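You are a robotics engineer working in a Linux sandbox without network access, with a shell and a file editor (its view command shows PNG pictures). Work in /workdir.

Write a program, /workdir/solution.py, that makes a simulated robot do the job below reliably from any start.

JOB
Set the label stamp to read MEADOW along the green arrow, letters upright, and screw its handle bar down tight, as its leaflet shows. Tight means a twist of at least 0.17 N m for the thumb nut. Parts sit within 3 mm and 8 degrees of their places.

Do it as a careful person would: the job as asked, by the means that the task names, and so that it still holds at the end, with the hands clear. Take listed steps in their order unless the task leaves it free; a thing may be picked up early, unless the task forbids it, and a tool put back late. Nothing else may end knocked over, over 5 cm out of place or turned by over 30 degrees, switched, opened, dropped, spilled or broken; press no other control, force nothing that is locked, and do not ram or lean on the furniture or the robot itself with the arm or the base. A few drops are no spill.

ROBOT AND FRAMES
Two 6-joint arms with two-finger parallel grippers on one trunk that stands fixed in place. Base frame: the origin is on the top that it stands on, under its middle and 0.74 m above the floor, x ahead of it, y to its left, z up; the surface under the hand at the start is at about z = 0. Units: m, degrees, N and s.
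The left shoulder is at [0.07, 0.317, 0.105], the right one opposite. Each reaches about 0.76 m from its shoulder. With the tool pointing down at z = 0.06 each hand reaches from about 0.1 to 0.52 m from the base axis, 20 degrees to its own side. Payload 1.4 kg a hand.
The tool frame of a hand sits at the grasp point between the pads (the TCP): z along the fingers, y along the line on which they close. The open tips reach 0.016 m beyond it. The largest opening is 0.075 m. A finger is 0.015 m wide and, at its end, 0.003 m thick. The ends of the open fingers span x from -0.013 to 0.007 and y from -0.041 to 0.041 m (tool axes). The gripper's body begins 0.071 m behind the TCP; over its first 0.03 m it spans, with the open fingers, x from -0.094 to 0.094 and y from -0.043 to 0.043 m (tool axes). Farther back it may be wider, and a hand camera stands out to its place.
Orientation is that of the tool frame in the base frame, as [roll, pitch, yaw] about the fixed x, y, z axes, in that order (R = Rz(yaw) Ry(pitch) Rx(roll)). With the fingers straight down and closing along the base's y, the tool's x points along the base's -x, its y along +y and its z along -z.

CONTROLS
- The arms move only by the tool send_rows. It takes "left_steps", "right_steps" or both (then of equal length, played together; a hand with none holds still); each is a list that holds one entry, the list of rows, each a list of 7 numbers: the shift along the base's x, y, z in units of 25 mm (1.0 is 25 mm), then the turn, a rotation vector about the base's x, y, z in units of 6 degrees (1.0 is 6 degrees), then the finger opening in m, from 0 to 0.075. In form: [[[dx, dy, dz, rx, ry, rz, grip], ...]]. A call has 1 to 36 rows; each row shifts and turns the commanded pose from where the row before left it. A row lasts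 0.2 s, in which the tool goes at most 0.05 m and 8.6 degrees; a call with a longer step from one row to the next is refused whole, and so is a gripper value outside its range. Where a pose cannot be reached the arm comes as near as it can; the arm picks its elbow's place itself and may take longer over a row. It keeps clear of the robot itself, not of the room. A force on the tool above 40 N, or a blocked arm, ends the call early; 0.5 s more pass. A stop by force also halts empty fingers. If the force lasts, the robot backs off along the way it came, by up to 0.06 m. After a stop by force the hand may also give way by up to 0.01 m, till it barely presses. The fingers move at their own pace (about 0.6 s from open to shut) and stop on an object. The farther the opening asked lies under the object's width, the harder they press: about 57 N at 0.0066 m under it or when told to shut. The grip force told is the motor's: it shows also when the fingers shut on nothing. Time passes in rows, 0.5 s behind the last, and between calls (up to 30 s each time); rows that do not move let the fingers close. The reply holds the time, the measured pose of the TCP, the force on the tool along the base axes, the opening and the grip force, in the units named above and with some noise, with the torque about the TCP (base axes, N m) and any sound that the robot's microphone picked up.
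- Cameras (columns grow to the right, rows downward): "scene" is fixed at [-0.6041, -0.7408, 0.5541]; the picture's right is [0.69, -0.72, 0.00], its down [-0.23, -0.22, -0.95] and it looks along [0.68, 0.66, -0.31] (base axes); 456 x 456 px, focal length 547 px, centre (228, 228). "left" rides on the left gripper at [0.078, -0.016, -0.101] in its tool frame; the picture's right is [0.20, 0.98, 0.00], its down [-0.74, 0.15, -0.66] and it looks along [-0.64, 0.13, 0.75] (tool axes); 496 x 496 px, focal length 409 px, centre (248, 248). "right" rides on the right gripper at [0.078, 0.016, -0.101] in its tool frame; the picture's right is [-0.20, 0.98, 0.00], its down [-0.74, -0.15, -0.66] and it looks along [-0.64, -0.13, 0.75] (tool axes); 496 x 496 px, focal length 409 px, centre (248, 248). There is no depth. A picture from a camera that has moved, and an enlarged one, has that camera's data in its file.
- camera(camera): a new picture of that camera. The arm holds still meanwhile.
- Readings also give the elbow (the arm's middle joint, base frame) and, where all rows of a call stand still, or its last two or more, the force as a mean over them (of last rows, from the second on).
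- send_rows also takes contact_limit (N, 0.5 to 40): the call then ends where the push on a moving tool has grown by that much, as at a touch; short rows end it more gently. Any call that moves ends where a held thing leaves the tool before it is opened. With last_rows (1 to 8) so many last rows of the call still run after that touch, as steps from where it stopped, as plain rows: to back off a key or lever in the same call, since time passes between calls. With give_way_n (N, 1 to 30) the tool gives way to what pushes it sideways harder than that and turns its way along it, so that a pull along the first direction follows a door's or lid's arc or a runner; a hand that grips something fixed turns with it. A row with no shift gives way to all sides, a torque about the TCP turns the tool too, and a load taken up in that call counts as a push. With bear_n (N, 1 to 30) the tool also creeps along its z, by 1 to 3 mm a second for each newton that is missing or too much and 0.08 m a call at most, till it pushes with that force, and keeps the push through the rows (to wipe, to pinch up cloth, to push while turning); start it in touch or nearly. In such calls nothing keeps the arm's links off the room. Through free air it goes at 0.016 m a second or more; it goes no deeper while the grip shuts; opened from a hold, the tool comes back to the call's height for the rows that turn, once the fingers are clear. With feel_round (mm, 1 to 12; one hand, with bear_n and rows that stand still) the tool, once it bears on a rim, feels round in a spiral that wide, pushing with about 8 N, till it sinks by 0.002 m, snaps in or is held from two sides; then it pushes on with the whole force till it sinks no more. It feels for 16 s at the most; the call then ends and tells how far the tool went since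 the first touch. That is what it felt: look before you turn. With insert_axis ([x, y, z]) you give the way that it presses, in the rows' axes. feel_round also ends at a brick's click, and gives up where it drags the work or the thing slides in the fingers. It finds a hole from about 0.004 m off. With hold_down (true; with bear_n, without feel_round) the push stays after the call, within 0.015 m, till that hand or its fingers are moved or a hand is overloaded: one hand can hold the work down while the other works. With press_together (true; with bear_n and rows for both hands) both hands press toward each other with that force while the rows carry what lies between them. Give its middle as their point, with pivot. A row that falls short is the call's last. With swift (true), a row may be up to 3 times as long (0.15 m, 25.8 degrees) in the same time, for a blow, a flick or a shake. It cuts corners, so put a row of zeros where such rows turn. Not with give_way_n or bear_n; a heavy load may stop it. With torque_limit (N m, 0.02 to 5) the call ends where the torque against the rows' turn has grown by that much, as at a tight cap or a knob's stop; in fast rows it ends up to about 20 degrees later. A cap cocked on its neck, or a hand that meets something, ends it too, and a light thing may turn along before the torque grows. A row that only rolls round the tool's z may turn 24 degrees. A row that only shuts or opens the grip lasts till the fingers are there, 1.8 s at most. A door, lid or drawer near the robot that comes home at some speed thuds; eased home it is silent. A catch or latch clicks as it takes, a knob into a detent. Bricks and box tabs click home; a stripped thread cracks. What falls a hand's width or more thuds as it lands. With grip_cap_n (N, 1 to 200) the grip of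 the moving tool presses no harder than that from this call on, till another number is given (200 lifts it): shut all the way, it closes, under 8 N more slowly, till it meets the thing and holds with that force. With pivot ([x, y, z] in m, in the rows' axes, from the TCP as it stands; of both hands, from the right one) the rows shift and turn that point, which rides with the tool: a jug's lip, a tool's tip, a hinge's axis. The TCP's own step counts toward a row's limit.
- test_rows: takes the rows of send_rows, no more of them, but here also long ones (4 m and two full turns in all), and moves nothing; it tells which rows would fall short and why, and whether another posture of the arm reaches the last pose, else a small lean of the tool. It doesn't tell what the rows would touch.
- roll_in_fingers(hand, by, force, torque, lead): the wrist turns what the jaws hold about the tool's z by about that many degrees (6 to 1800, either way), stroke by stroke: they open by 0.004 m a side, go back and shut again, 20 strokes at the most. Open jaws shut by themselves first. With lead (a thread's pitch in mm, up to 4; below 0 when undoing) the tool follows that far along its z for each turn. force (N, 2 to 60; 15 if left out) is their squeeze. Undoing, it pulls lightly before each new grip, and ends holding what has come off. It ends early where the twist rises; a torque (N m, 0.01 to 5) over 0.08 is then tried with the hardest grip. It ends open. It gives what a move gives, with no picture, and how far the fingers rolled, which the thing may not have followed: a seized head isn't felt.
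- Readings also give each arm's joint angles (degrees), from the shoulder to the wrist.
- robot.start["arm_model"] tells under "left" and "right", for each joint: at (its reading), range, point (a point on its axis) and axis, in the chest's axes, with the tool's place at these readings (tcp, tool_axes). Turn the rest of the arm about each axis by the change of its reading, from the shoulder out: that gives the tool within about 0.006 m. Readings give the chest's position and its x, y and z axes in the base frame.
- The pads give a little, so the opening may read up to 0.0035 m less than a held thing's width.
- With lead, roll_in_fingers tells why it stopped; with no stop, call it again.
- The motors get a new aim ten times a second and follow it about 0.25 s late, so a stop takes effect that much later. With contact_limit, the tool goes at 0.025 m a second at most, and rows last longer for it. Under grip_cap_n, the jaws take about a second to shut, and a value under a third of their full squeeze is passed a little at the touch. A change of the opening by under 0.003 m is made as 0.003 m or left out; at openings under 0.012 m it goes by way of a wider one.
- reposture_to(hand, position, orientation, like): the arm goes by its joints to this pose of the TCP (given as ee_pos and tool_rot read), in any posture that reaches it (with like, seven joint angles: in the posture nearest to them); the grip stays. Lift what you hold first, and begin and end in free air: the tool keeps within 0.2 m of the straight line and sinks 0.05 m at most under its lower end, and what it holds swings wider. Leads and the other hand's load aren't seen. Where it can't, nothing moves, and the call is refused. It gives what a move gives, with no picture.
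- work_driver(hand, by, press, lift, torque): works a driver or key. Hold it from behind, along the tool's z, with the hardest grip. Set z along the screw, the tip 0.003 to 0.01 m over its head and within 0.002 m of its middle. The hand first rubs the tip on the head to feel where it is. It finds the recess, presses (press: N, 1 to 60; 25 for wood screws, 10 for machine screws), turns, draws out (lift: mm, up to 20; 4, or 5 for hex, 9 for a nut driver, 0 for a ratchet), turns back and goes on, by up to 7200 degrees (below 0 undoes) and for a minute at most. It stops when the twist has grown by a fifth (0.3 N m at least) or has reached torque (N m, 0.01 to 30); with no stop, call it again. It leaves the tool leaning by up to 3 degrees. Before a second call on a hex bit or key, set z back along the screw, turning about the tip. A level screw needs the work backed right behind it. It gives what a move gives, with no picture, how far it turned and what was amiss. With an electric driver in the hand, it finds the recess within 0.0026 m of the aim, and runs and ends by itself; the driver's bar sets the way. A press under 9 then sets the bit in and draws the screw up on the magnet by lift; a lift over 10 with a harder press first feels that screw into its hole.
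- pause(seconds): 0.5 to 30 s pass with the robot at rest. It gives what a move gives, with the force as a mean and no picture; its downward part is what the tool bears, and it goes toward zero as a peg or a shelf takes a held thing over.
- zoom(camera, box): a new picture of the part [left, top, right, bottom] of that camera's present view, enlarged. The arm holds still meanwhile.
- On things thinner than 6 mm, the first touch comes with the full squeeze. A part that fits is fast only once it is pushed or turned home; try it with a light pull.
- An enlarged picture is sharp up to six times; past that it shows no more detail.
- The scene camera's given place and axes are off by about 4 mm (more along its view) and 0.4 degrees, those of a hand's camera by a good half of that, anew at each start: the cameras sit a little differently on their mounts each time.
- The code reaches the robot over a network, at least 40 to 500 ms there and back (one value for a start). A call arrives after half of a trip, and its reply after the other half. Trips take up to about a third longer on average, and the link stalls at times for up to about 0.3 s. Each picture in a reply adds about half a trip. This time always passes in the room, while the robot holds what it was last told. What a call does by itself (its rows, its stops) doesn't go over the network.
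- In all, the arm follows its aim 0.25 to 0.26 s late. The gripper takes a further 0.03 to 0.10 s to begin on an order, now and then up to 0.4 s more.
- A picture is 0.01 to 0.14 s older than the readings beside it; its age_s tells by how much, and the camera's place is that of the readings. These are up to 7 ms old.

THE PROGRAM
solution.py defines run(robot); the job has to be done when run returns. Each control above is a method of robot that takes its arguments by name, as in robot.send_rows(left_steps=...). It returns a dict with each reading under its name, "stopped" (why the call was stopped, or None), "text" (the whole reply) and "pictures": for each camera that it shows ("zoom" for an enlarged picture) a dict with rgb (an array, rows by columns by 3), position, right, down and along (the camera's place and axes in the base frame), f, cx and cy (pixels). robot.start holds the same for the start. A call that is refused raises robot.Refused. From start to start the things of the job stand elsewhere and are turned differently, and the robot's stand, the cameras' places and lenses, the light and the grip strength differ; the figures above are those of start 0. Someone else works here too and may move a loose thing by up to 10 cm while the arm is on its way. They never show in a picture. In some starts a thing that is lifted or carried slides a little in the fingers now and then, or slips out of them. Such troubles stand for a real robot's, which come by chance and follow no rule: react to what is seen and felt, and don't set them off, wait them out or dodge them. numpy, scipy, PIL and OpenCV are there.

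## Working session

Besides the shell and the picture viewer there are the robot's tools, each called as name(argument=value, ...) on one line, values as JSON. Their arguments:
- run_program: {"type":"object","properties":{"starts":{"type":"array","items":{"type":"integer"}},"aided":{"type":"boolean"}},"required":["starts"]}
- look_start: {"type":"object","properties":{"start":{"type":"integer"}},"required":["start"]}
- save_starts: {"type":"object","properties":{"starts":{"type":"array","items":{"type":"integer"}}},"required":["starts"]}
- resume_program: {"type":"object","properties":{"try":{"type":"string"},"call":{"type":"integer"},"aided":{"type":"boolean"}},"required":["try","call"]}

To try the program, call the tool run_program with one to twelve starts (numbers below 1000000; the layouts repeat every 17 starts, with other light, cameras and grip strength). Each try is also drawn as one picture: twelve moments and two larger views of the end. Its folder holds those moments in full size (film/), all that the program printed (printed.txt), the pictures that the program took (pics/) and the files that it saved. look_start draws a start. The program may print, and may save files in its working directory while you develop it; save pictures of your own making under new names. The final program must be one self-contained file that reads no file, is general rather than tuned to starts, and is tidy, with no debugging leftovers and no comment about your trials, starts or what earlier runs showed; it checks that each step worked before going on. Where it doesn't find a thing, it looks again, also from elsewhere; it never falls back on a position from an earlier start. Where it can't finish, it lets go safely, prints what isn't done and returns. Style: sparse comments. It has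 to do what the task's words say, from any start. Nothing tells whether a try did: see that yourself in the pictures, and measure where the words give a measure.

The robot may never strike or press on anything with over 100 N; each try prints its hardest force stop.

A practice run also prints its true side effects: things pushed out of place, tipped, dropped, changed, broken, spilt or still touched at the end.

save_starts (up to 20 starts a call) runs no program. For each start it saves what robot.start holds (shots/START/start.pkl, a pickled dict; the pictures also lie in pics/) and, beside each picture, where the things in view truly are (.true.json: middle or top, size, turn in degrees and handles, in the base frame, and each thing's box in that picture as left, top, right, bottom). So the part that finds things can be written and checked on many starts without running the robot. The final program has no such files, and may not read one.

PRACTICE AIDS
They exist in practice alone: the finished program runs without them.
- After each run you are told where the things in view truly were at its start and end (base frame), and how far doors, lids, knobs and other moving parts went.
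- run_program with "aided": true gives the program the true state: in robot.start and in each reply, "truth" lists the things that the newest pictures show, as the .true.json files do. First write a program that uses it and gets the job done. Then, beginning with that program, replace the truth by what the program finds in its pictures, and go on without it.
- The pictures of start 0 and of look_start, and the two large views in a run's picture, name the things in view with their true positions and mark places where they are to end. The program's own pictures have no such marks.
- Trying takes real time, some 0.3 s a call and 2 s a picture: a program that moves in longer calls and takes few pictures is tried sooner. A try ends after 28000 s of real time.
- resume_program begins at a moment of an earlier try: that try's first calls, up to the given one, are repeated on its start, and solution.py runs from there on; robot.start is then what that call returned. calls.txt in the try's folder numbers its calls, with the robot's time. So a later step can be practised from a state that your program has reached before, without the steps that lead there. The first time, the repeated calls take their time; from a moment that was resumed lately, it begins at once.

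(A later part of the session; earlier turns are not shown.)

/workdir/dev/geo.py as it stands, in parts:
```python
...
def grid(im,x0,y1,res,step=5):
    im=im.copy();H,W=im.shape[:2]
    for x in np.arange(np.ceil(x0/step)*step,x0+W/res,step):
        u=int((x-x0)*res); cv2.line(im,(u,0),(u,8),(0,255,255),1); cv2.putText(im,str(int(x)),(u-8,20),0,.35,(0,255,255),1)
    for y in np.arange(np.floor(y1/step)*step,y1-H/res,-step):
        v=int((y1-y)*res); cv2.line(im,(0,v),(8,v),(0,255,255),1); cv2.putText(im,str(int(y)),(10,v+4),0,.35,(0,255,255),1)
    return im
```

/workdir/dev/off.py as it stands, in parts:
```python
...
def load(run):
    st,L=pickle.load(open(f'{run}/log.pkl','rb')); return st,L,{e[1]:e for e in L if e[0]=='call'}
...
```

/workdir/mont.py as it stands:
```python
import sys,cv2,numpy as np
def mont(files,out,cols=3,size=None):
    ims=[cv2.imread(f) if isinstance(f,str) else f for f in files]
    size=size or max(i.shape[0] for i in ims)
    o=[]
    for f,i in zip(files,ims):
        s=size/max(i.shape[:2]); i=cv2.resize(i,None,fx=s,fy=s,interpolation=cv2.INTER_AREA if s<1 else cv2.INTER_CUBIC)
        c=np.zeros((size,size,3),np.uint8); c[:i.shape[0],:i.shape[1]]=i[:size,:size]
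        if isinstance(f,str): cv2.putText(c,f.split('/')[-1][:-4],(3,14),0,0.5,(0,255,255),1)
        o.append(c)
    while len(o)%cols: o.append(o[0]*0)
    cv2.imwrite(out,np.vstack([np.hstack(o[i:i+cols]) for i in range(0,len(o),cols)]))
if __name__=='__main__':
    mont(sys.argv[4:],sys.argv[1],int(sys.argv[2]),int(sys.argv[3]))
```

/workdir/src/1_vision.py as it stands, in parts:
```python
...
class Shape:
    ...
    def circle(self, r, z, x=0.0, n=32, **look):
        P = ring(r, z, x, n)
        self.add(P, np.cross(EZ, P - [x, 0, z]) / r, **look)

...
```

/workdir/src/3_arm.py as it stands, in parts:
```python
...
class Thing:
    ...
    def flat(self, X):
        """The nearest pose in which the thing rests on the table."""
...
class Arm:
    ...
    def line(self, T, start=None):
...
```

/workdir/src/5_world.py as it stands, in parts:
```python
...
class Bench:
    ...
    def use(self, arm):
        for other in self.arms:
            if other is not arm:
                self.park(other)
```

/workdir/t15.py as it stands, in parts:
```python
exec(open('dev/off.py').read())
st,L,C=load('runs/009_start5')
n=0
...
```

```bash
cd /workdir && cat src/7_job.py dev/hooks.py dev/truth.py dev/x1.py dev/off.py
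```

```text
# ---------------------------------------------------------------- the job

class Job(Finder):
    def spots(self, ground):
        """Free places on the table between the arms, spread out."""
        grid = np.array([shift(x, y) for x in np.arange(0.14, 0.47, 0.01) for y in np.arange(-0.3, 0.301, 0.01)])
        free = ground.room(grid, np.r_[ring(0.015, 0, n=6), ring(0.03, 0, n=10)], 6) > -1 * MM
        grid = grid[free & self.bare(grid[:, :2, 3]), :3, 3]
        spots = []
        for p in sorted(grid, key=lambda p: max(norm(p - arm.chain.base) for arm in self.arms)):
            if all(norm(p - s) > 0.045 + 0.3 * abs(p[1]) for s in spots):
                spots.append(p)
        return spots[:24]

    def plan(self, thing, goals, lift):
        """The arm and grasp to pick the thing with, and where it goes: a goal, or a stop on the table for a new grasp."""
        grasps, ground = GRASPS[thing.kind], self.ground(thing)
        here = grasp_costs(self.arms, grasps, thing.pose[None], ground, 0.012)[0] + self.shunned.get(thing, 0)
        there = grasp_costs(self.arms, grasps, goals, self.ground(thing, *self.blocks), lift)
        there[:, :, ~grasps.final] = np.inf
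        direct = here + 1.5 * there.min(0)
        stops, onward = np.zeros((0, 4, 4)), np.full((1, *here.shape), np.inf)
        if direct.min() > 9:
            rests = [thing.flat(thing.pose)]
            if thing.pose[2, 2] < 0.7:
                rests += [thing.flat(rests[0] @ pose(R)) for R in (rx(90), rx(-90), ry(90), ry(-90), rx(180))]
            rests = [shift(*-carry(X, thing.middle)[:2]) @ X for X in rests]
            turns = range(0, 360, 90 if thing.kind == "nut" and len(rests) == 1 else 30)
            stops = np.array([pose(rz(a), p) @ X for p in self.spots(ground) for a in turns for X in rests])
            outline = np.vstack([thing.points * [u, 1, 1] for u in np.linspace(0, 1, 9)])
            stops = stops[ground.room(stops, outline, 10) > -1 * MM]
            costs = grasp_costs(self.arms, grasps, stops, ground, 0.012)
            to_go = 1.5 * there.min(0)
            for _ in range(4):
                onward = costs + 6 + (costs + to_go).min((1, 2), keepdims=True)
                to_go = np.minimum(to_go, onward.min(0))
        total = np.minimum(direct, here + onward.min(0))
        a, k = np.unravel_index(total.argmin(), total.shape)
        if np.isinf(total[a, k]):
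            raise Setback(f"no grasp brings the {thing.name} to its place")
        if total[a, k] == direct[a, k]:
            return self.arms[a], k, there[:, a, k].argmin(), None
        return self.arms[a], k, None, stops[onward[:, a, k].argmin()]

    def confirm(self, arm, thing, planned):
        view = arm.see()
        if not self.sight(arm, thing, [view], 0.012):
            thing.last, thing.home = thing.centre, None
            raise Setback(f"the {thing.name} is not where it was")
        distance, angle = apart(planned, thing.pose)
        if distance > 0.012 or angle > 8:
            raise Setback(f"the {thing.name} has moved")

    def pick(self, arm, thing, k):
        grasps, planned = GRASPS[thing.kind], thing.pose
        grasp, width = grasps.poses[k], grasps.width[k]
        self.use(arm)
        arm.opening = width + PLAY
        self.travel(arm, arm.tool(arm.rise(planned @ grasp, 0.04)[-1]))
        self.confirm(arm, thing, planned)
        T = thing.pose @ grasp
        arm.follow([*arm.rise(T, 0.025)[::-1], arm.joints(T)], 0.012)
        self.confirm(arm, thing, planned)
        arm.settle(thing.pose @ grasp, TIP / 2, 0.9 * MM)
        arm.grip(0, grip_cap_n=grasps.force)
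        if not width - 0.006 < arm.width < width + 0.004:
            arm.grip(width + PLAY)
            raise Setback(f"missed the {thing.name}")
        arm.load, arm.hold, thing.seated = thing, inv(arm.tool()) @ thing.pose, False
        arm.hold[1, 3] -= carry(arm.hold, thing.middle)[1]
        arm.follow(arm.rise(arm.tool(), 0.03), 0.012)
        self.check_hold(arm)

    def release(self, arm, height=0.035):
        thing = arm.load
        thing.put(arm.tool() @ arm.hold, 3 * MM, 4, 2 * MM, 3)
        arm.load = None
        arm.grip(arm.width + 0.016)
        arm.follow(arm.rise(arm.tool(), height), 0.012)

    def set_down(self, arm, X):
        thing = arm.load
        self.travel(arm, arm.tool(arm.rise(X @ inv(arm.hold), 0.03)[-1]))
        self.check_hold(arm)
        T = X @ inv(arm.hold)
        arm.follow([*arm.rise(T, 0.02)[::-1], *arm.line(shift(z=-3 * MM) @ T, T)], 0.006, press=True)
        self.release(arm)
        thing.put(thing.flat(thing.pose), 3 * MM, 4)
        self.confirm(arm, thing, thing.pose)

    def fetch(self, thing, places, lift):
        """Gets the thing into a hand in a grasp that reaches one of the places, given in the frame."""
        for _ in range(6):
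            self.find(thing)
            arm, k, goal, stop = self.plan(thing, self.frame.pose @ places, lift)
            self.pick(arm, thing, k)
            if stop is None:
                return arm, places[goal]
            self.set_down(arm, stop)
        raise Setback(f"found no good grasp of the {thing.name}")

    def line_up(self, arm, entry, clear, within):
        """Holds the load just over its entry pose, given in the frame, so that the shoulder alone lowers it there."""
        def target():
            return self.frame.pose @ entry @ inv(arm.hold)

        self.travel(arm, arm.tool(arm.rise(target(), clear)[-1]))
        for attempt in range(5):
            view = arm.see()
            self.check_hold(arm, view)
            if not self.sight(arm, self.frame, [view]):
                raise Setback("cannot make out the frame")
            if attempt == 0:
                arm.follow(arm.line(shift(z=5 * MM) @ target()), 0.008)
            if arm.settle(target(), arm.hold[:3, 3], within * (1 + attempt / 4), 5 * MM) and attempt:
                break
        return target()

    def push(self, arm, T, depth):
        """Lowers the load from over its entry at T by depth and presses it home; gives how far short it stays."""
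        point, home = arm.hold[:3, 3], shift(z=-depth) @ T
        q = arm.q.copy()
        while arm.miss(T, point, q)[2] < min(3 * MM, depth):
            q[1] += 0.05
        path = [q, *arm.line(shift(z=-8 * MM) @ home, arm.tool(q))]
        arm.follow(path, 0.004, press=True)
        for size in (0.8, 1.5, 2.2):
            if -arm.miss(home, point, arm.q)[2] < 2 * MM:
                break
            aim, turn = arm.aim, np.linspace(0, 4 * np.pi, 17)
            arm.send([aim + size * np.array([0, 0.4, 0, np.sin(a), np.cos(a), 2 * np.sin(a / 2)]) for a in turn] + [aim])
        return -arm.miss(home, point, arm.q)[2]

    def insert(self, thing, places, depth, clear):
        arm, place = self.fetch(thing, places, depth + 0.008)
        for attempt in range(3):
            T = self.line_up(arm, shift(z=depth) @ place, clear, 0.5 * MM)
            if self.push(arm, T, depth) < 4 * MM:
                break
            arm.follow(arm.rise(arm.tool(), 0.025), 0.008)
        self.release(arm, 0.03)
        thing.put(self.frame.pose @ place, 1 * MM, 2, 2 * MM, 2)
        thing.seated = self.sight(arm, thing, [arm.see()]) and apart(thing.pose, self.frame.pose @ place)[0] < 2 * MM

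    def set_letter(self, i):
        place = shift((i - 2.5) * POCKET_PITCH * MM, 0, -SHANK * MM)
        self.insert(self.blocks[i], place[None], SHANK * MM, 0.022)

    def set_bar(self):
        places = np.array([pose(rz(a), COLLAR_TOP * MM * EZ) for a in (0, 180)])
        self.insert(self.bar, places, (STUD_TOP - COLLAR_TOP) * MM, 0.015)


# ======== dev hooks
import pickle, time, traceback
np.set_printoptions(linewidth=200, suppress=True, precision=2)
LOG=[]; NPIC=[0]; RB=[None]
def slim(r):
    r=dict(r); r.pop('arm_model',None)
    if r.get('pictures'): r['pictures']={k:{**p,'rgb':cv2.imencode('.png',np.asarray(p['rgb']))[1]} for k,p in r['pictures'].items()}
    return r
class Proxy:
    def __init__(s,r): s._r=r; s.start=r.start; s.Refused=r.Refused; s.n=0; s.t=0; s.truth=r.start.get('truth'); s.last=r.start; RB[0]=s
    def __getattr__(s,name):
        f=getattr(s._r,name)
        def call(**k):
            r=f(**k); s.n+=1; s.t=r.get('t',s.t); s.last=r
            if r.get('pictures'): NPIC[0]+=1; s.truth=r.get('truth')
            LOG.append(('call',s.n,name,k,slim(r)))
            if r.get('stopped'): say('STOPPED',name,r['stopped'])
            return r
        return call
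def say(*a): print(f'[{RB[0].n} {RB[0].t:.0f}s]',*a)
def dump(): pickle.dump((RB[0].start,LOG),open('log.pkl','wb'))
def g6(d): return np.r_[d[:3]/MM,d[3:]/DEG]
def draw(v,items,s=2):
    im=cv2.resize(v.rgb[...,::-1],None,fx=s,fy=s,interpolation=cv2.INTER_CUBIC)
    for sh,X in items:
        rows,uv,n=v.edges(sh,X)
        if not len(rows): continue
        d,st=v.measure(rows,uv,n,2)
        for u,a,b in zip(uv,d,st):
            col=(0,255,0) if b>.3 and abs(a)<.6 else (0,255,255) if b>.3 and abs(a)<1.2 else (0,0,255)
            cv2.circle(im,tuple(np.int32(((u+.5)*s-.5)*16)),20,col,-1,cv2.LINE_AA,4)
    return im
_fit=Fit.__init__
def _f(s,views,shape,*a,**k): s.views,s.shape=views,shape; _fit(s,views,shape,*a,**k); FITS.append(s); del FITS[:-8]
FITS=[]; Fit.__init__=_f
def snap(fit,tag): cv2.imwrite(f'd{RB[0].n:04d}_{tag}.jpg',draw(fit.views[-1],[(fit.shape,fit.X)]),[cv2.IMWRITE_JPEG_QUALITY,80])
VERB=1
def wrap_(cls,name,after=None,before=None):
    if not hasattr(cls,name): return
    f=getattr(cls,name)
    def g(s,*a,**k):
        st=before(s,*a,**k) if before else None
        r=f(s,*a,**k)
        if after: after(s,r,st,*a,**k)
        return r
    setattr(cls,name,g)
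def _lb(s,arm,thing,fit,*a):
    X,H=s.belief.expect(arm,thing); return g6(gap(X,fit.X))
def _la(s,r,st,arm,thing,fit,*a):
    LOG.append(('learn',RB[0].n,arm.hand,thing.name,s.things.index(thing),arm.q.copy(),arm.slack.copy(),fit.X,getattr(fit,'info',None),fit.share,r,arm.mount,thing.pose if thing.known else None,arm.width))
    say('see',arm.hand[0],thing.name,'ok' if r else 'FAIL',f'{fit.share:.2f} n{fit.count:.0f}',st.round(1)); snap(fit,thing.name.replace(' ','')+('' if r else '_FAIL'))
wrap_(Bench,'learn',_la,_lb)
def _ha(s,r,st,arm,*a):
    f=[f for f in FITS if np.allclose(arm.mount@f.X,arm.hold)][-1]
    LOG.append(('hold',RB[0].n,arm.hand,arm.load.name,f.X,f.share,arm.width,arm.mount))
    D=arm.hold@inv(st); say('hold',arm.load.name,f'{f.share:.2f} w{arm.width/MM:.1f}',((carry(arm.hold,arm.load.middle)-carry(st,arm.load.middle))/MM).round(1),(unrot(D[:3,:3])/DEG).round(1)); snap(f,'hold')
wrap_(Bench,'check_hold',_ha,lambda s,arm,*a:arm.hold.copy())
wrap_(Arm,'settle',lambda s,r,st,T,p,w,above=0,**k:say('settle',RB[0].n-st[0],'moves',st[1].round(1),'->',g6(s.miss(T,p,s.q)).round(1)),lambda s,T,p,*a,**k:(RB[0].n,g6(s.miss(T,p,s.q))))
def _fa(s,r,st,path,*a,**k): LOG.append(('follow',RB[0].n,s.hand,st,np.array(path[-1]),s.q.copy(),a,k,s.lag.copy()))
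wrap_(Arm,'follow',_fa,lambda s,*a,**k:s.q.copy())
wrap_(Job,'push',lambda s,r,st,arm,*a,**k:say('push short',round(r/MM,1),'calls',RB[0].n-st,RB[0].last.get(arm.hand+'_contact_force')),lambda s,*a,**k:RB[0].n)
def _pa(s,r,st,thing,*a,**k):
    arm,k,goal,stop=r; T=thing.pose@GRASPS[thing.kind].poses[k]
    say('PLAN',thing.name,arm.hand,'at',thing.centre.round(3),'up',thing.pose[2,:3].round(1),'head',round(bearing(-T[:3,0])),'lean',round(np.degrees(np.arcsin(-T[2,0]))),'goal' if stop is None else ('stop',stop[:2,3].round(2),stop[2,:3].round(1)),f'{time.time()-st:.1f}s')
wrap_(Job,'plan',_pa,lambda *a,**k:time.time())
_sb=Setback.__init__
def _s(s,*a): _sb(s,*a); say('SETBACK',*a)
Setback.__init__=_s
def from_truth(job,T):
    by=lambda n:[t for t in T if t['name']==n]
    P=lambda t,z=0:pose(rz(t['yaw']),[*t['centre'][:2],z])
    job.frame.put(P(by('stamp frame')[0],PLATE_TOP*MM),3*MM,1)
    job.holder.put(P(by('letter holder')[0]),3*MM,1)
    job.leaflet.put(P(by('stamp leaflet')[0])@shift(y=-.0965),3*MM,1)
    job.bar.put(P(by('handle bar')[0]),3*MM,1)
    for b,t in zip(job.blocks,by('letter block')): b.put(P(t),3*MM,1)
    for b,t in zip(job.nuts,by('thumb nut')): b.put(P(t),3*MM,1)
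def calib(job):
    for arm in job.arms:
        say('mount',arm.find_mount(),g6(gap(arm.told_mount,arm.mount)))
    for arm in job.arms[::-1]:
        job.use(arm)
        az=bearing(job.frame.centre-arm.chain.base); d=norm((job.frame.centre-arm.chain.base)[:2])
        for da,roll,sh in ((0,0,15),(12,-45,20),(-12,45,20)):
            q=np.array([az+da,sh,-10,-15,0,roll*0.0+(-da*3)]); job.travel(arm,arm.tool(q))
            v=arm.see()
            for t in (job.frame,*job.parts):
                uv=v.project(carry(inv(arm.camera()),t.centre))
                if v.inside(uv,30) and uv[1]<260: job.sight(arm,t,[v] if t.radius>.05 else [job.close_up(arm,v,carry(inv(arm.camera()),t.centre),.06)])
        say(arm.hand,job.belief.x[arm.part][:18])
def run(robot):
    robot=Proxy(robot); job=Job(robot)
    try:
        from_truth(job,robot.start['truth']); calib(job)
        for i in range(6):
            for k in range(3):
                try: job.set_letter(i); say('SEATED',i,job.blocks[i].seated); break
                except Setback: 
                    if not job.blocks[i].known or any(a.load for a in job.arms): raise
        job.set_bar(); say('SEATED bar',job.bar.seated)
    except Exception: print(traceback.format_exc())
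    for a in job.arms: say(a.hand,job.belief.x[a.part],a.lag)
    dump()
import pickle,time,glob,sys
for f in sorted(glob.glob('/workdir/src/[0-9]_*.py')): exec(open(f).read())
exec('def draw'+open('/workdir/dev/hooks.py').read().split('def draw')[1].split('_fit=')[0])
sys.path.insert(0,'/workdir')
from mont import mont
np.set_printoptions(linewidth=220,suppress=True,precision=2)
def g6(d): return np.r_[d[:3]/MM,d[3:]/DEG]
def load(run):
    st,L=pickle.load(open(f'{run}/log.pkl','rb')); return st,L,{e[1]:e for e in L if e[0]=='call'}
def pic(call):
    p=list(call[4]['pictures'].values())[0]; return {**p,'rgb':cv2.imdecode(p['rgb'],1)}
def readq(K,r,h): return K.ik(pose(Rotation.from_euler('xyz',r[h+'_tool_rot'],degrees=True).as_matrix(),r[h+'_ee_pos']))
```

```bash
cd /workdir && ls runs && ls runs/009* && ls runs/009*/ | head -5; cat runs/009*/printed.txt | head -150; ls start0/pics shots/0 shots/0/pics
```

```text
002_start1
003_start11
004_start11
005_start12
005_start16
005_start2
005_start5
006_start2
007_start15
008_start13
009_start5
calls.txt
d0007_frame.jpg
d0008_letterD.jpg
d0009_letterW.jpg
d0010_thumbnut.jpg
d0013_letterA.jpg
d0014_thumbnut_FAIL.jpg
d0017_letterD.jpg
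d0020_frame.jpg
d0021_letterM.jpg
d0022_letterD.jpg
d0023_letterW.jpg
d0025_frame.jpg
d0026_letterM.jpg
d0027_letterD.jpg
d0028_letterW.jpg
d0030_frame.jpg
d0033_letterM.jpg
d0035_letterM.jpg
d0042_hold.jpg
d0045_frame.jpg
d0045_hold.jpg
d0053_frame.jpg
d0053_hold.jpg
d0056_frame.jpg
d0056_hold.jpg
d0060_letterM.jpg
d0064_letterE.jpg
d0066_letterE.jpg
d0072_hold.jpg
d0075_frame.jpg
d0075_hold.jpg
d0085_frame.jpg
d0085_hold.jpg
d0089_frame.jpg
d0089_hold.jpg
d0097_frame.jpg
d0097_hold.jpg
d0100_frame.jpg
d0100_hold.jpg
d0106_letterE.jpg
d0108_letterA.jpg
d0110_letterA.jpg
d0115_hold.jpg
d0118_hold.jpg
d0122_letterA.jpg
d0125_letterA.jpg
d0127_letterA.jpg
d0133_hold.jpg
d0136_frame.jpg
d0136_hold.jpg
d0146_frame.jpg
d0146_hold.jpg
d0149_frame.jpg
d0149_hold.jpg
d0152_frame.jpg
d0152_hold.jpg
d0156_letterA.jpg
d0158_letterD.jpg
d0160_letterD.jpg
d0171_hold.jpg
d0175_frame.jpg
d0175_hold.jpg
d0179_frame.jpg
d0179_hold.jpg
d0182_frame.jpg
d0182_hold.jpg
d0185_frame.jpg
d0185_hold.jpg
d0188_frame.jpg
d0188_hold.jpg
d0196_letterD.jpg
d0198_letterO.jpg
d0200_letterO.jpg
d0207_hold.jpg
d0210_frame.jpg
d0210_hold.jpg
d0219_frame.jpg
d0219_hold.jpg
d0223_frame.jpg
d0223_hold.jpg
d0231_frame.jpg
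d0231_hold.jpg
d0241_frame.jpg
d0241_hold.jpg
d0244_frame.jpg
d0244_hold.jpg
d0253_frame.jpg
d0253_hold.jpg
d0260_frame.jpg
d0260_hold.jpg
d0266_letterO.jpg
d0268_letterW.jpg
d0270_letterW.jpg
d0274_hold.jpg
d0277_hold.jpg
d0281_letterW.jpg
d0284_letterW.jpg
d0286_letterW.jpg
d0295_hold.jpg
d0298_frame.jpg
d0298_hold.jpg
d0306_frame.jpg
d0306_hold.jpg
d0312_frame.jpg
d0312_hold.jpg
d0315_frame.jpg
d0315_hold.jpg
d0319_letterW.jpg
d0322_handlebar.jpg
d0324_handlebar.jpg
d0329_hold.jpg
d0331_frame.jpg
d0331_hold.jpg
d0340_frame.jpg
d0340_hold.jpg
d0347_frame.jpg
d0347_hold.jpg
d0355_frame.jpg
d0355_hold.jpg
d0363_frame.jpg
d0363_hold.jpg
d0371_frame.jpg
d0371_hold.jpg
d0376_frame.jpg
d0376_hold.jpg
d0383_frame.jpg
d0383_hold.jpg
d0392_frame.jpg
d0392_hold.jpg
d0400_frame.jpg
d0400_hold.jpg
d0408_frame.jpg
d0408_hold.jpg
d0416_frame.jpg
d0416_hold.jpg
d0427_handlebar.jpg
film
film.png
log.pkl
pics
printed.txt
solution.py
calls.txt
d0007_frame.jpg
d0008_letterD.jpg
d0009_letterW.jpg
d0010_thumbnut.jpg
[1 0s] mount True [ 0.13 -1.61  2.97  0.02  0.01 -0.02]
[2 0s] mount True [-1.21 -1.56  1.24  0.01  0.03  0.1 ]
[7 10s] see r frame ok 0.90 n305 [-14.2  -8.7  10.5  -0.2   3.8  -2.9]
[8 10s] see r letter D ok 1.00 n32 [-0.2  2.1 -3.   0.4 -0.9 -1.1]
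[9 10s] see r letter W ok 0.91 n152 [ 0.  -0.1 -1.9 -0.2 -0.6  0.4]
[10 10s] see r thumb nut ok 0.91 n98 [ 1.3  1.3  0.9 -0.1 -0.1  0.1]
[13 14s] see r letter A ok 0.95 n142 [ 3.   4.4 -1.   0.3 -0.3 -0.5]
[14 14s] see r thumb nut FAIL 0.04 n23 [-0.1 -0.3  0.1 -0.   0.   0. ]
[17 18s] see r letter D ok 0.90 n143 [-2.7 -1.2 -1.9 -0.1  0.4  0.4]
[17 18s] right [-0.15  1.72 -1.29  2.66 -2.78  2.97  0.    0.21 -0.26 -0.03 -0.    0.   -0.07 -0.02  0.   -0.01  0.01 -0.  ]
[20 30s] see l frame ok 0.94 n216 [-4.8  2.9  1.1  0.7  1.   1.8]
[21 30s] see l letter M ok 0.97 n142 [ 1.6  2.3 -1.4  0.3  0.1 -0.9]
[22 30s] see l letter D ok 0.99 n144 [-0.4  0.1 -1.8  0.4  0.3 -0.3]
[23 30s] see l letter W ok 0.99 n150 [-0.2 -0.7 -0.7 -0.3  0.2 -0.4]
[25 34s] see l frame ok 0.92 n186 [-1.5  1.   1.3 -0.1  0.1 -0. ]
[26 34s] see l letter M ok 0.96 n195 [ 0.2  0.7 -1.3  0.1 -0.  -0.1]
[27 34s] see l letter D ok 1.00 n135 [-0.5 -0.1 -1.   0.   0.1  0.1]
[28 34s] see l letter W ok 0.99 n146 [-0.3 -0.1 -0.2 -0.1  0.   0.1]
[30 39s] see l frame ok 0.93 n226 [ 1.5 -2.1  0.4  0.5 -0.2 -0.1]
[30 39s] left [-0.14 -0.52  0.6  -0.46 -0.82 -1.2   0.   -0.14  0.12  0.01  0.01  0.   -0.11  0.   -0.01  0.    0.01 -0.04]
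[30 39s] PLAN letter M right at [0.39 0.11 0.02] up [-0. -0.  1.] head 0 lean 20 goal 0.1s
[33 53s] see r letter M ok 0.99 n156 [-3.  -2.9 -1.4  0.2  0.1 -0.5]
[35 57s] see r letter M ok 0.95 n157 [ 2.2  3.  -3.5  0.3 -0.4 -1.4]
[38 62s] settle 3 moves [-0.3 -1.   6.6  0.7 -0.5 -1.6] -> [ 0.8 -0.3 -0.7 -0.1 -0.2 -0. ]
[42 68s] hold letter M 0.97 w23.2 [ 0.9 -0.5  1.2] [ 0.1  1.6 -0.1]
[45 75s] hold letter M 0.96 w23.2 [ 0.2  0.1 -0.2] [-0.3 -0.1 -0.3]
[45 75s] see r frame ok 0.98 n88 [-0.3 -1.9 -0.1 -0.1  0.3 -0.2]
[51 85s] settle 5 moves [ 0.7  0.  -0.7  0.4 -0.3 -0. ] -> [-0.  -0.8 -3.6 -0.3  0.2  0. ]
[53 85s] hold letter M 0.95 w23.2 [ 0.1  0.  -0.1] [-0.1 -0.   0.1]
[53 85s] see r frame ok 0.93 n97 [-0.9 -1.3 -0.9  0.1  0.   0. ]
[54 87s] settle 1 moves [-1.1  0.1 -3.9 -0.4  0.1  0.1] -> [-0.8 -0.3 -4.3 -0.3  0.3  0.1]
[56 87s] hold letter M 0.96 w23.2 [0. 0. 0.] [-0.   0.1  0. ]
[56 87s] see r frame ok 0.94 n96 [-0.1  0.1 -0.1  0.1  0.1 -0.1]
[56 87s] settle 0 moves [-0.4 -0.2 -3.9 -0.2  0.1 -0. ] -> [-0.4 -0.2 -3.9 -0.2  0.1 -0. ]
[57 91s] push short 0.3 calls 1 [1.2, 2.8, 3.3]
[60 94s] see r letter M ok 0.99 n136 [-2.1  0.4 -0.6  1.3  1.  -0.3]
[60 94s] SEATED 0 True
[60 94s] PLAN letter E left at [0.12 0.17 0.02] up [0. 0. 1.] head 179 lean 0 goal 0.0s
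[64 113s] see l letter E ok 0.90 n144 [-3.4  2.2 -1.   0.1 -0.5  0.4]
[66 116s] see l letter E ok 0.85 n147 [ 1.6  0.6 -1.6  0.1 -0.4  0.4]
[68 119s] settle 2 moves [-2.2 -0.1 -1.7 -0.1 -0.1  0.3] -> [-0.  -0.8 -0.8  0.  -1.1  0.1]
[72 123s] hold letter E 0.88 w23.2 [-2.8  0.3  0.7] [ 0.2 -1.3  0.1]
[75 129s] hold letter E 0.84 w23.2 [-0.2  0.   0.4] [0.1 0.1 0.3]
[75 129s] see l frame ok 0.89 n141 [-0.9  0.3  1.1  0.1  0.4  0.1]
[83 144s] settle 7 moves [  0.6  -3.1 -13.9  -0.7  -0.3  -0.3] -> [ -0.4  -1.6 -13.8   0.5   0.9  -0.1]
[85 144s] hold letter E 0.86 w23.2 [ 0.2 -0.1 -0.2] [0.3 1.9 0.2]
[85 144s] see l frame ok 0.91 n150 [-0.1  0.2  0.  -0.   0.2  0.1]
[87 148s] settle 2 moves [ -0.4  -2.9 -14.2  -1.3   0.8   0.3] -> [-0.7  1.  -4.4  0.6  0.7  0. ]
[89 148s] hold letter E 0.88 w23.2 [ 0.2 -0.1  0.1] [ 0.3  1.3 -0.1]
[89 148s] see l frame ok 0.94 n144 [-0.1  0.   0.2  0.1  0.1  0.1]
[95 157s] settle 6 moves [-1.4 -0.4 -4.1 -0.7  0.5  0. ] -> [-1.3  1.  -3.7 -0.1  0.1 -0. ]
[97 157s] hold letter E 0.82 w23.2 [-0.1  0.  -0.1] [-0.1 -0.5  0.2]
[97 157s] see l frame ok 0.91 n144 [-0.2  0.1 -0.   0.   0.1  0.1]
[98 159s] settle 1 moves [-2.3  0.4 -3.8  0.4  0.2  0.3] -> [-1.   0.2 -4.   0.3  0.1  0.2]
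[100 159s] hold letter E 0.88 w23.2 [0. 0. 0.] [-0.   0.2 -0.1]
[100 159s] see l frame ok 0.90 n147 [-0.1  0.1  0.1  0.   0.1  0. ]
[101 161s] settle 1 moves [-1.8 -0.2 -3.9  0.1  0.1  0.1] -> [-0.9  0.2 -3.9  0.1  0.   0. ]
[103 169s] push short 1.5 calls 2 [0.6, -0.6, 9.6]
[106 172s] see l letter E ok 0.86 n99 [ 1.7  1.1 -1.7 -0.4 -2.1  0.3]
[106 172s] SEATED 1 True
[106 172s] PLAN letter A left at [0.17 0.07 0.02] up [0. 0. 1.] head -99 lean 0 ('stop', array([0.16, 0.06]), array([0., 0., 1.])) 0.5s
[108 176s] see l letter A ok 0.95 n140 [-1.4 -3.8  0.6 -0.   0.2 -0.3]
[110 179s] see l letter A ok 0.98 n140 [-1.4  0.2 -0.1 -0.2  0.1  0.3]
[111 180s] settle 1 moves [-0.9 -0.9  0.5  0.1  0.   0.3] -> [-0.3  0.5  0.7  0.3  0.1  0.1]
[115 185s] hold letter A 0.95 w23.2 [-1.5  0.3  1.7] [0.4 1.6 0.3]
[118 192s] hold letter A 0.87 w23.2 [ 0.3 -0.1 -0.5] [-0.1 -0.2 -0.2]
[122 199s] see l letter A ok 0.99 n140 [ 0.9 -0.   1.3 -0.2  0.1 -0.3]
[122 199s] PLAN letter A left at [0.16 0.06 0.02] up [-0. -0.  1.] head -160 lean 0 goal 0.0s
[125 209s] see l letter A ok 0.97 n138 [-3.1  1.  -0.6 -0.1 -0.4  0.3]
[127 212s] see l letter A ok 0.96 n140 [-0.   0.2 -0.6  0.1 -0.2  0.1]
[129 215s] settle 2 moves [-1.7  0.4  0.6  0.2  0.1  0.2] -> [-0.8 -0.   0.7  0.1  0.3 -0.1]
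[133 219s] hold letter A 0.97 w23.2 [-1.   0.3  0.2] [0.2 0.8 0. ]
[136 224s] hold letter A 0.89 w23.2 [ 0.2 -0.  -0.6] [-0.1 -1.  -0.2]
[136 224s] see l frame ok 0.91 n105 [-1.4  0.3  1.1  0.4  0.1 -0.1]
[144 237s] settle 7 moves [-2.5 -1.9 -5.7 -0.   0.2 -0.4] -> [-1.9  1.  -5.4  0.4  0.4  0. ]
[146 237s] hold letter A 0.92 w23.2 [-0. -0.  0.] [ 0.  -0.1  0.1]
[146 237s] see l frame ok 0.87 n109 [-0.2  0.2  0.1  0.4 -0.1  0. ]
[147 239s] settle 1 moves [-2.3  0.5 -5.1  0.4  0.3  0.2] -> [-1.4  0.8 -5.2  0.4  0.2  0. ]
[149 239s] hold letter A 0.96 w23.2 [ 0.  -0.  -0.1] [-0.  -0.1 -0. ]
[149 239s] see l frame ok 0.92 n108 [-0.8  0.4 -0.3  0.3  0.2  0.1]
[150 241s] settle 1 moves [-2.   0.9 -5.4  0.6  0.2  0.3] -> [-0.8  0.6 -5.5  0.4  0.   0.1]
[152 241s] hold letter A 0.90 w23.2 [ 0.1 -0.   0.2] [ 0.2  0.9 -0.1]
[152 241s] see l frame ok 0.87 n106 [-1.   0.3  0.1  0.2  0.1  0.1]
[152 241s] settle 0 moves [-1.3  0.3 -5.5 -0.4 -0.1  0.3] -> [-1.3  0.3 -5.5 -0.4 -0.1  0.3]
[153 245s] push short 1.2 calls 1 [1.1, -0.9, 1.6]
[156 249s] see l letter A ok 0.97 n98 [ 2.1  0.7 -1.3  0.1 -3.   0.7]
[156 249s] SEATED 2 True
[156 249s] PLAN letter D left at [0.4  0.   0.02] up [-0. -0.  1.] head 74 lean 0 goal 0.0s
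[158 257s] see l letter D ok 0.94 n138 [-4.8  0.2  0.5 -0.  -0.1 -0.8]
[160 259s] see l letter D ok 0.91 n140 [-1.4  0.1 -0.5  0.1 -0.  -0.2]
[167 270s] settle 7 moves [-3.3 -0.9 -4.3  0.4  0.4 -0.3] -> [-1.2 -1.6 -1.4 -0.6  0.7 -0.1]
[171 274s] hold letter D 0.89 w23.2 [-0.6  0.1 -0.5] [ 0.5 -0.6 -0.3]
[175 283s] hold letter D 0.88 w23.2 [-0.2 -0.   0.3] [ 0.3  0.8 -0.5]
[175 283s] see l frame ok 0.88 n105 [-2.3  0.3  1.5  0.1  0.2  0.1]
[177 287s] settle 1 moves [ 1.4 -0.9 -1.6 -0.4 -0.4 -0. ] -> [-0.4  0.7 -2.8  0.4  0.3  0.1]
[179 287s] hold letter D 0.83 w23.2 [-0.1 -0.   0.9] [0.4 1.5 0.3]
[179 287s] see l frame ok 0.92 n98 [-0.6  0.2  0.2  0.3  0.  -0.2]
[180 289s] settle 1 moves [-1.3 -0.3 -1.9 -1.1 -0.   0.4] -> [-0.9  1.  -4.2  0.6  0.7  0. ]
[182 289s] hold letter D 0.87 w23.2 [-0.1  0.   0.1] [ 0.  -0.1  0.3]
[182 289s] see l frame ok 0.95 n102 [-0.3  0.1  0.   0.3 -0.1 -0. ]
[183 291s] settle 1 moves [-2.1  0.4 -4.1  0.6  0.7  0.3] -> [-0.9  0.4 -4.1  0.6  0.6  0.2]
[185 291s] hold letter D 0.87 w23.2 [-0. -0.  0.] [0. 0. 0.]
[185 291s] see l frame ok 0.87 n102 [-0.4  0.   0.   0.1 -0.1  0.1]
[186 293s] settle 1 moves [-1.9  0.2 -4.   0.5  0.6  0.4] -> [-1.   0.6 -3.9  0.5  0.5  0.2]
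[188 293s] hold letter D 0.87 w23.2 [-0.   0.  -0.1] [-0.  -0.3  0.1]
[188 293s] see l frame ok 0.87 n102 [-0.3  0.   0.   0.1 -0.1  0. ]
[189 295s] settle 1 moves [-1.9  0.3 -4.1  0.7  0.7  0.4] -> [-0.6  0.2 -4.1  0.6  0.5  0.1]
[193 311s] push short 1.7 calls 4 [-0.7, -1.1, 6.8]
[196 314s] see l letter D ok 0.92 n95 [ 0.9  2.1 -0.9  0.7 -2.   0.2]
[196 314s] SEATED 3 True
[196 314s] PLAN letter O left at [0.38 0.39 0.02] up [0. 0. 1.] head 3 lean 0 goal 0.0s
[198 320s] see l letter O ok 0.90 n136 [-0.9 -1.  -1.5 -0.  -0.  -0.7]
[200 323s] see l letter O ok 0.87 n138 [ 0.1 -0.3 -0.8  0.1 -0.1 -0. ]
[203 328s] settle 3 moves [-0.5 -1.8 -2.  -0.1  0.2  0. ] -> [ 0.3 -0.8 -2.5  0.3  0.  -0.1]
[207 331s] hold letter O 0.84 w23.2 [-0.9  0.3  1.3] [ 0.8  3.4 -0.1]
[210 338s] hold letter O 0.85 w23.2 [-0.2 -0.   0.4] [0.3 0.6 0.2]
[210 338s] see l frame ok 0.86 n99 [-1.1  1.   1.1 -0.   0.1  0.1]
[217 349s] settle 6 moves [-0.1 -0.9 -3.7 -0.3 -0.2 -0.1] -> [-0.8  0.6 -3.5 -0.   0.   0.1]
[219 349s] hold letter O 0.84 w23.2 [-0.1  0.   0.1] [-0.  -0.1  0.1]
[219 349s] see l frame ok 0.86 n103 [-1.6  0.1 -0.  -0.1  0.1  0.1]
[221 353s] settle 2 moves [-1.3  1.1 -3.7  0.2  0.2  0.4] -> [-0.5  0.8 -3.6  0.1 -0.   0.2]
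[223 353s] hold letter O 0.82 w23.2 [ 0.1  0.  -0. ] [-0.1  0.2 -0.1]
[223 353s] see l frame ok 0.86 n104 [-0.6  0.4  0.4 -0.  -0.1  0. ]
[223 353s] settle 0 moves [-1.   0.6 -3.7 -0.2  0.2  0.3] -> [-1.   0.6 -3.7 -0.2  0.2  0.3]
[227 370s] push short 11.7 calls 4 [0.7, -0.4, 7.3]
[231 375s] hold letter O 0.91 w23.2 [ 2.  -0.2 -2. ] [ 0.7  7.  -0.7]
[231 375s] see l frame ok 0.97 n94 [ 1.3 -0.9  0.3  0.3 -0.  -0.4]
[239 389s] settle 7 moves [  1.   -3.  -14.   -0.4   0.8  -0. ] -> [-1.6  1.6 -4.8  1.   0.9  0.2]
[241 389s] hold letter O 0.85 w23.2 [ 0.6 -0.  -0.7] [-0.1  0.9  0.1]
[241 389s] see l frame ok 0.87 n100 [-0.4  0.7  0.2 -0.2  0.1  0.2]
[242 391s] settle 1 moves [-1.9  0.3 -5.4  0.1  1.1  0.4] -> [-1.2  0.8 -5.3  0.4  0.6  0.2]
[244 391s] hold letter O 0.85 w23.2 [-0. -0.  0.] [ 0.1 -0.1  0. ]
[244 391s] see l frame ok 0.90 n102 [ 0.1 -0.2  0.1 -0.3  0.1 -0. ]
[251 402s] settle 7 moves [-2.3 -0.1 -5.3  0.5  0.8  0.2] -> [-1.2  0.3 -5.2  0.5  0.7 -0.1]
[253 402s] hold letter O 0.85 w23.2 [ 0.1 -0.  -0.1] [-0.   0.2  0. ]
[253 402s] see l frame ok 0.90 n101 [ 0.1 -0.1 -0.1 -0.2  0.1 -0.1]
[258 410s] settle 5 moves [-1.8 -0.3 -5.2  0.3  0.8  0. ] -> [-1.6  1.  -5.2  0.5  0.7 -0. ]
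[260 410s] hold letter O 0.84 w23.2 [-0.1  0.   0.1] [-0.1 -0.1  0. ]
[260 410s] see l frame ok 0.88 n101 [ 0.2  0.3  0.1 -0.2  0.1 -0. ]
[261 412s] settle 1 moves [-2.   0.6 -4.9  0.6  0.8  0.1] -> [-0.3  0.1 -4.9  0.5  0.5  0. ]
[263 420s] push short 0.5 calls 2 [1.2, 0.3, 8.8]
[266 423s] see l letter O ok 0.86 n96 [ 2.3 -0.4 -2.4 -1.3 -0.4  0.9]
[266 423s] SEATED 4 True
[266 423s] PLAN letter W left at [0.39 0.04 0.02] up [ 0. -0.  1.] head -83 lean 0 ('stop', array([0.23, 0.05]), array([ 0., -0.,  1.])) 0.6s
[268 427s] see l letter W ok 1.00 n142 [ 1.3  0.1  0.1 -0.1  0.2  0.1]
[270 430s] see l letter W ok 0.97 n145 [ 0.3 -0.   0.2 -0.2  0.2  1. ]
[270 430s] settle 0 moves [-0.7  0.  -2.5  0.3  0.3  0.5] -> [-0.7  0.  -2.5  0.3  0.3  0.5]
[274 434s] hold letter W 0.83 w23.2 [-0.7 -0.   0.4] [0.1 0.2 0.2]
[277 439s] hold letter W 0.89 w23.2 [-0.3  0.1  0.5] [0.1 0.3 0. ]
[281 447s] see l letter W ok 0.99 n144 [ 1.5 -1.2 -0.3 -0.1  0.2 -0.2]
shots/0:
pics
start.pkl

shots/0/pics:
000_left.json
000_left.png
000_left.true.json
000_right.json
000_right.png
000_right.true.json
000_scene.json
000_scene.png
000_scene.true.json

start0/pics:
000_left.json
000_left.png
000_right.json
000_right.png
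000_scene.json
000_scene.png
```

View /workdir/start0/pics/000_scene.png

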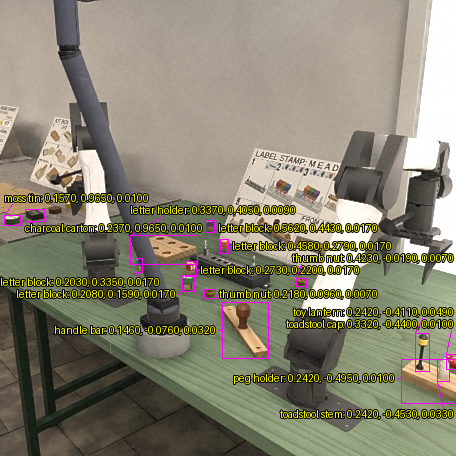

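```bash
cd /workdir && cat > an1.py <<'E'
exec(open('dev/off.py').read())
st,L,C=load('runs/009_start5')
F=[e for e in L if e[0]=='follow']
import matplotlib; matplotlib.use('Agg'); import matplotlib.pyplot as plt
fig,ax=plt.subplots(2,3,figsize=(15,9))
for j in range(6):
    a=ax.flat[j]
    for h,c in (('left','b'),('right','r')):
        D=np.array([((e[4]-e[3])[j],(e[5]-e[3])[j]) for e in F if e[2]==h and not e[7].get('press') and np.abs(e[4]-e[3]).max()<4])
        a.plot(D[:,0],D[:,1],c+'.')
    a.plot([-2,2],[-2,2],'k',lw=.5); a.set_xlim(-2,2); a.set_ylim(-2,2); a.grid(); a.set_title(j)
plt.tight_layout(); plt.savefig('p.png',dpi=70)
print(F[-1][-1])
E
python3 an1.py; tail -70 runs/009*/printed.txt; cat runs/009*/calls.txt | sed -n 1,12p
```

```text
[281 447s] PLAN letter W left at [0.23 0.05 0.02] up [-0. -0.  1.] head 37 lean 0 goal 0.0s
[284 456s] see l letter W ok 0.95 n142 [-3.2  1.1  0.9 -0.2 -0.3 -0.5]
[286 459s] see l letter W ok 0.97 n145 [ 0.5  0.2  0.1  0.1 -0.2  0.6]
[291 466s] settle 5 moves [-0.9 -1.6 -0.2  0.2 -0.  -0.1] -> [-0.5 -0.5 -0.3  0.4  0.2 -0. ]
[295 470s] hold letter W 0.93 w23.2 [-1.   0.2  0.2] [ 0.4 -0.2 -0.2]
[298 478s] hold letter W 0.88 w23.2 [-0. -0.  0.] [ 0.1  0.2 -0.4]
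[298 478s] see l frame ok 0.96 n76 [-1.1  0.6  0.9  0.1 -0.   0.1]
[304 487s] settle 5 moves [-0.7 -0.1 -6.   0.4  0.4  0.1] -> [-1.1  0.9 -5.9  0.6  0.6 -0.1]
[306 487s] hold letter W 0.89 w23.2 [ 0.1 -0.   0.2] [ 0.3  0.8 -0.1]
[306 487s] see l frame ok 0.88 n89 [-0.   0.3  0.2 -0.1 -0.1  0. ]
[310 494s] settle 4 moves [-1.4 -0.  -5.5 -0.2  0.3  0. ] -> [-0.8  1.2 -4.3  0.1  0.1  0.1]
[312 494s] hold letter W 0.89 w23.2 [ 0.  -0.   0.2] [ 0.1  0.6 -0.1]
[312 494s] see l frame ok 0.87 n88 [-0.   0.2 -0.1  0.  -0.  -0. ]
[313 496s] settle 1 moves [-1.3  0.6 -3.9 -0.6  0.1  0.2] -> [-0.6  0.8 -3.9 -0.6  0.   0. ]
[315 496s] hold letter W 0.90 w23.2 [-0.   0.  -0.2] [-0.1 -0.5  0.1]
[315 496s] see l frame ok 0.92 n88 [ 0.1  0.  -0.1  0.1 -0.  -0. ]
[315 496s] settle 0 moves [-1.3  0.5 -4.1 -0.1  0.1  0.2] -> [-1.3  0.5 -4.1 -0.1  0.1  0.2]
[316 500s] push short -1.0 calls 1 [1.1, -3.3, 4.2]
[319 504s] see l letter W ok 1.00 n87 [ 0.4  0.8 -2.5  0.5 -0.  -0.4]
[319 504s] SEATED 5 True
[319 504s] PLAN handle bar right at [ 0.3  -0.24  0.03] up [0. 0. 1.] head 40 lean 10 goal 0.0s
[322 516s] see r handle bar ok 0.83 n199 [-5.2 -0.7 -2.3  0.8 -0.5  0.9]
[324 519s] see r handle bar ok 0.86 n185 [ 1.1 -0.1 -0.2  0.3 -0.3  0.4]
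[326 522s] settle 2 moves [ 1.  -0.7  0.8  0.2 -0.1 -0.2] -> [-0.  -0.6  0.6  0.2  0.1 -0.1]
[329 526s] hold handle bar 0.96 w28.5 [-0.  -1.3 -0.5] [-0.9  0.9 -0.1]
[331 531s] hold handle bar 0.94 w28.5 [-0.  -0.1  0.5] [-0.1 -0.2 -0.2]
[331 531s] see r frame ok 0.95 n116 [ 1.6 -1.  -1.3 -0.2 -0.3  0.1]
[339 543s] settle 7 moves [ 1.4 -0.1  0.1  0.4 -0.4 -0. ] -> [ 0.4 -0.8 -3.5 -0.4  0.4 -0.1]
[340 543s] hold handle bar 0.92 w28.5 [ 0.  -0.  -0.1] [-0.1 -0.  -0. ]
[340 543s] see r frame ok 0.94 n116 [ 0.  -0.5 -0.7 -0.1  0.   0.1]
[340 543s] settle 0 moves [-0.2 -0.6 -4.  -0.6  0.4 -0.1] -> [-0.2 -0.6 -4.  -0.6  0.4 -0.1]
[344 562s] push short 6.5 calls 4 [0.8, 0.8, 0.9]
[347 567s] hold handle bar 0.98 w28.5 [ 3.1 -0.3 -2.2] [ 2.9 11.4 -2.5]
[347 567s] see r frame ok 0.91 n102 [ 1.1 -1.5 -1.  -0.1 -0.1 -0.1]
[354 582s] settle 6 moves [ 2.9  0.7 -1.   0.6 -0.6 -0.1] -> [ 0.2 -0.3 -2.7 -0.4  0.4  0. ]
[355 582s] hold handle bar 0.98 w28.5 [-0.  -0.1  0.2] [-0.2 -0.3 -0.1]
[355 582s] see r frame ok 0.89 n80 [-0.6 -0.   0.9  0.   0.3  0.1]
[362 593s] settle 7 moves [ 0.   0.3 -1.8 -0.6  0.6 -0.3] -> [ 0.6 -0.8 -5.5 -0.7  0.5 -0. ]
[363 593s] hold handle bar 0.93 w28.5 [-0.1 -0.   0.2] [-0. -0.  0.]
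[363 593s] see r frame ok 0.87 n78 [ 0.1  0.1 -0.4 -0.1  0.1  0. ]
[370 603s] settle 7 moves [ 0.6 -0.7 -5.6 -0.8  0.5 -0.1] -> [ 0.6 -0.8 -5.5 -0.8  0.5 -0.1]
[371 603s] hold handle bar 0.95 w28.5 [ 0.   0.  -0.1] [-0.   0.1  0. ]
[371 603s] see r frame ok 0.89 n77 [ 0.1  0.  -0.1 -0.1  0.1  0.1]
[375 609s] settle 4 moves [ 0.8 -0.5 -5.5 -0.8  0.5 -0.2] -> [ 0.4 -0.6 -5.5 -0.7  0.5 -0. ]
[376 609s] hold handle bar 0.96 w28.5 [-0. -0.  0.] [-0. -0. -0.]
[376 609s] see r frame ok 0.86 n78 [ 0.1  0.1 -0.1 -0.1  0.1  0. ]
[376 609s] settle 0 moves [ 0.7 -0.4 -5.4 -0.8  0.5 -0.1] -> [ 0.7 -0.4 -5.4 -0.8  0.5 -0.1]
[380 627s] push short 7.4 calls 4 [1.2, 1.1, 0.7]
[383 631s] hold handle bar 0.97 w28.5 [ 2.2  0.  -1.9] [ 1.2  8.2 -1.1]
[383 631s] see r frame ok 0.83 n53 [ 1.1  0.5  0.2 -0.1 -0.  -0. ]
[391 646s] settle 7 moves [ 3.2  0.1 -3.9  0.2 -0.6  0. ] -> [ 1.7 -0.6 -3.7  0.2 -0.2 -0.1]
[392 646s] hold handle bar 0.98 w28.5 [-0.1  0.   0.2] [-0.  -0.2 -0.1]
[392 646s] see r frame ok 0.78 n44 [-0.5 -0.3  1.2  0.1  0.2  0. ]
[399 656s] settle 7 moves [ 1.8  0.3 -2.3  0.3 -0.1 -0.2] -> [ 1.2 -0.5 -4.6 -0.4  0.2 -0.1]
[400 656s] hold handle bar 0.97 w28.5 [ 0.1  0.1 -0.4] [0.  0.2 0.1]
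[400 656s] see r frame ok 0.88 n44 [-0.1 -0.   0.5  0.1  0.1 -0. ]
[407 666s] settle 7 moves [ 2.1 -0.  -4.3 -0.2  0.1 -0.1] -> [ 1.5  0.  -4.3 -0.2  0.  -0. ]
[408 666s] hold handle bar 0.97 w28.5 [-0.  -0.   0.1] [-0.1 -0.  -0. ]
[408 666s] see r frame ok 0.88 n44 [ 0.2  0.   0.   0.  -0.  -0. ]
[415 677s] settle 7 moves [ 2.  -0.1 -4.  -0.3  0.  -0.1] -> [ 1.5 -0.2 -4.  -0.3  0.1 -0.1]
[416 677s] hold handle bar 0.98 w28.5 [ 0.  0. -0.] [-0.  0.  0.]
[416 677s] see r frame ok 0.75 n44 [-0.1 -0.1  0.1 -0.   0.  -0. ]
[423 687s] settle 7 moves [ 1.9  0.1 -4.  -0.2  0.1 -0.1] -> [ 1.4  0.1 -3.7 -0.2  0.1 -0.1]
[424 691s] push short -1.8 calls 1 [-0.3, -0.4, 4.0]
[427 695s] see r handle bar ok 0.95 n146 [ 2.9 -1.9 -1.9  1.3  0.1 -0.4]
[427 695s] SEATED bar False
[427 695s] left [-0.14  0.13  0.18 -0.71 -1.06 -1.1   0.    0.13 -0.05 -0.08 -0.06  0.   -0.18  0.   -0.01  0.   -0.   -0.05 -0.    0.    0.    0.   -0.   -0.   -0.    0.    0.   -0.    0.    0.    0.   -0.    0.  ] [[ 0.31  1.24  0.72  0.92  0.89  1.1 ]
 [-0.57 -1.17 -1.49 -1.19 -0.84 -0.8 ]]
[427 695s] right [-0.55  2.21 -2.05  3.36 -2.51  3.45  0.   -0.18 -0.38 -0.59 -0.29  0.    0.    0.01 -0.01 -0.03 -0.07 -0.02  0.    0.    0.   -0.01 -0.   -0.    0.   -0.    0.   -0.01  0.01  0.09  0.1  -0.01  0.03] [[ 0.31  1.1   0.71  0.74  0.77  0.89]
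 [-0.51 -1.78 -1.28 -0.83 -0.87 -0.75]]
1 0.1 s camera
2 0.4 s camera
3 1.3 s reposture_to
4 5.1 s send_rows
5 5.9 s reposture_to
6 9.5 s send_rows
7 9.7 s camera
8 10.3 s zoom
9 10.6 s zoom
10 10.9 s zoom
11 13.7 s send_rows
12 13.8 s cameraTraceback (most recent call last):
  File "/workdir/an1.py", line 4, in <module>
    import matplotlib; matplotlib.use('Agg'); import matplotlib.pyplot as plt
    ^^^^^^^^^^^^^^^^^
ModuleNotFoundError: No module named 'matplotlib'
```

```bash
cd /workdir && cat >> dev/off.py <<'E'
def plot(panels,out='p.png',cols=3,size=420):
    """panels: (title,[(x,y,style)],xlim,ylim)"""
    ims=[]; COL={'b':(200,60,0),'r':(0,0,220),'g':(0,150,0),'k':(0,0,0),'m':(200,0,200),'c':(200,180,0)}
    for p in panels:
        t,S=p[:2]; ax=np.concatenate([np.ravel(s[0]) for s in S]); ay=np.concatenate([np.ravel(s[1]) for s in S])
        xl=p[2] if len(p)>2 and p[2] else (ax.min(),ax.max()+1e-9); yl=p[3] if len(p)>3 else (ay.min(),ay.max()+1e-9)
        im=np.full((size,size,3),255,np.uint8)
        f=lambda x,y:(int(30+(x-xl[0])/(xl[1]-xl[0])*(size-40)),int(size-20-(y-yl[0])/(yl[1]-yl[0])*(size-40)))
        for k,l in enumerate((xl,yl)):
            st=10**np.floor(np.log10((l[1]-l[0])/2.5)); st*=[1,2,5][int((l[1]-l[0])/st>9)+int((l[1]-l[0])/st>18)]
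            for v in np.arange(np.ceil(l[0]/st)*st,l[1],st):
                a,b=(f(v,yl[0]),f(v,yl[1])) if k==0 else (f(xl[0],v),f(xl[1],v))
                cv2.line(im,a,b,(215,)*3); cv2.putText(im,f'{round(v,6):g}',(a[0]-8,size-5) if k==0 else (0,a[1]+4),0,.35,(0,0,0))
        for x,y,s in S:
            P=[f(a,b) for a,b in zip(x,y)]
            if '-' in s: cv2.polylines(im,[np.int32(P)],False,COL[s[0]],1,cv2.LINE_AA)
            if '.' in s:
                for q in P: cv2.circle(im,q,2,COL[s[0]],-1)
        cv2.putText(im,str(t),(35,14),0,.5,(0,0,0)); ims.append(im)
    while len(ims)%cols: ims.append(ims[0]*0+255)
    cv2.imwrite(out,np.vstack([np.hstack(ims[i:i+cols]) for i in range(0,len(ims),cols)]))
E
cat > an1.py <<'E'
exec(open('dev/off.py').read())
st,L,C=load('runs/009_start5')
F=[e for e in L if e[0]=='follow']
P=[]
for j in range(6):
    S=[([-2,2],[-2,2],'k-')]
    for h,c in (('left','b'),('right','r')):
        D=np.array([((e[4]-e[3])[j],(e[5]-e[3])[j]) for e in F if e[2]==h and not e[7].get('press') and np.abs(e[4]-e[3]).max()<4])
        S.append((D[:,0],D[:,1],c+'.'))
    P.append((j,S,(-2,2),(-2,2)))
plot(P)
E
python3 an1.py
```

```text
(no output)
```

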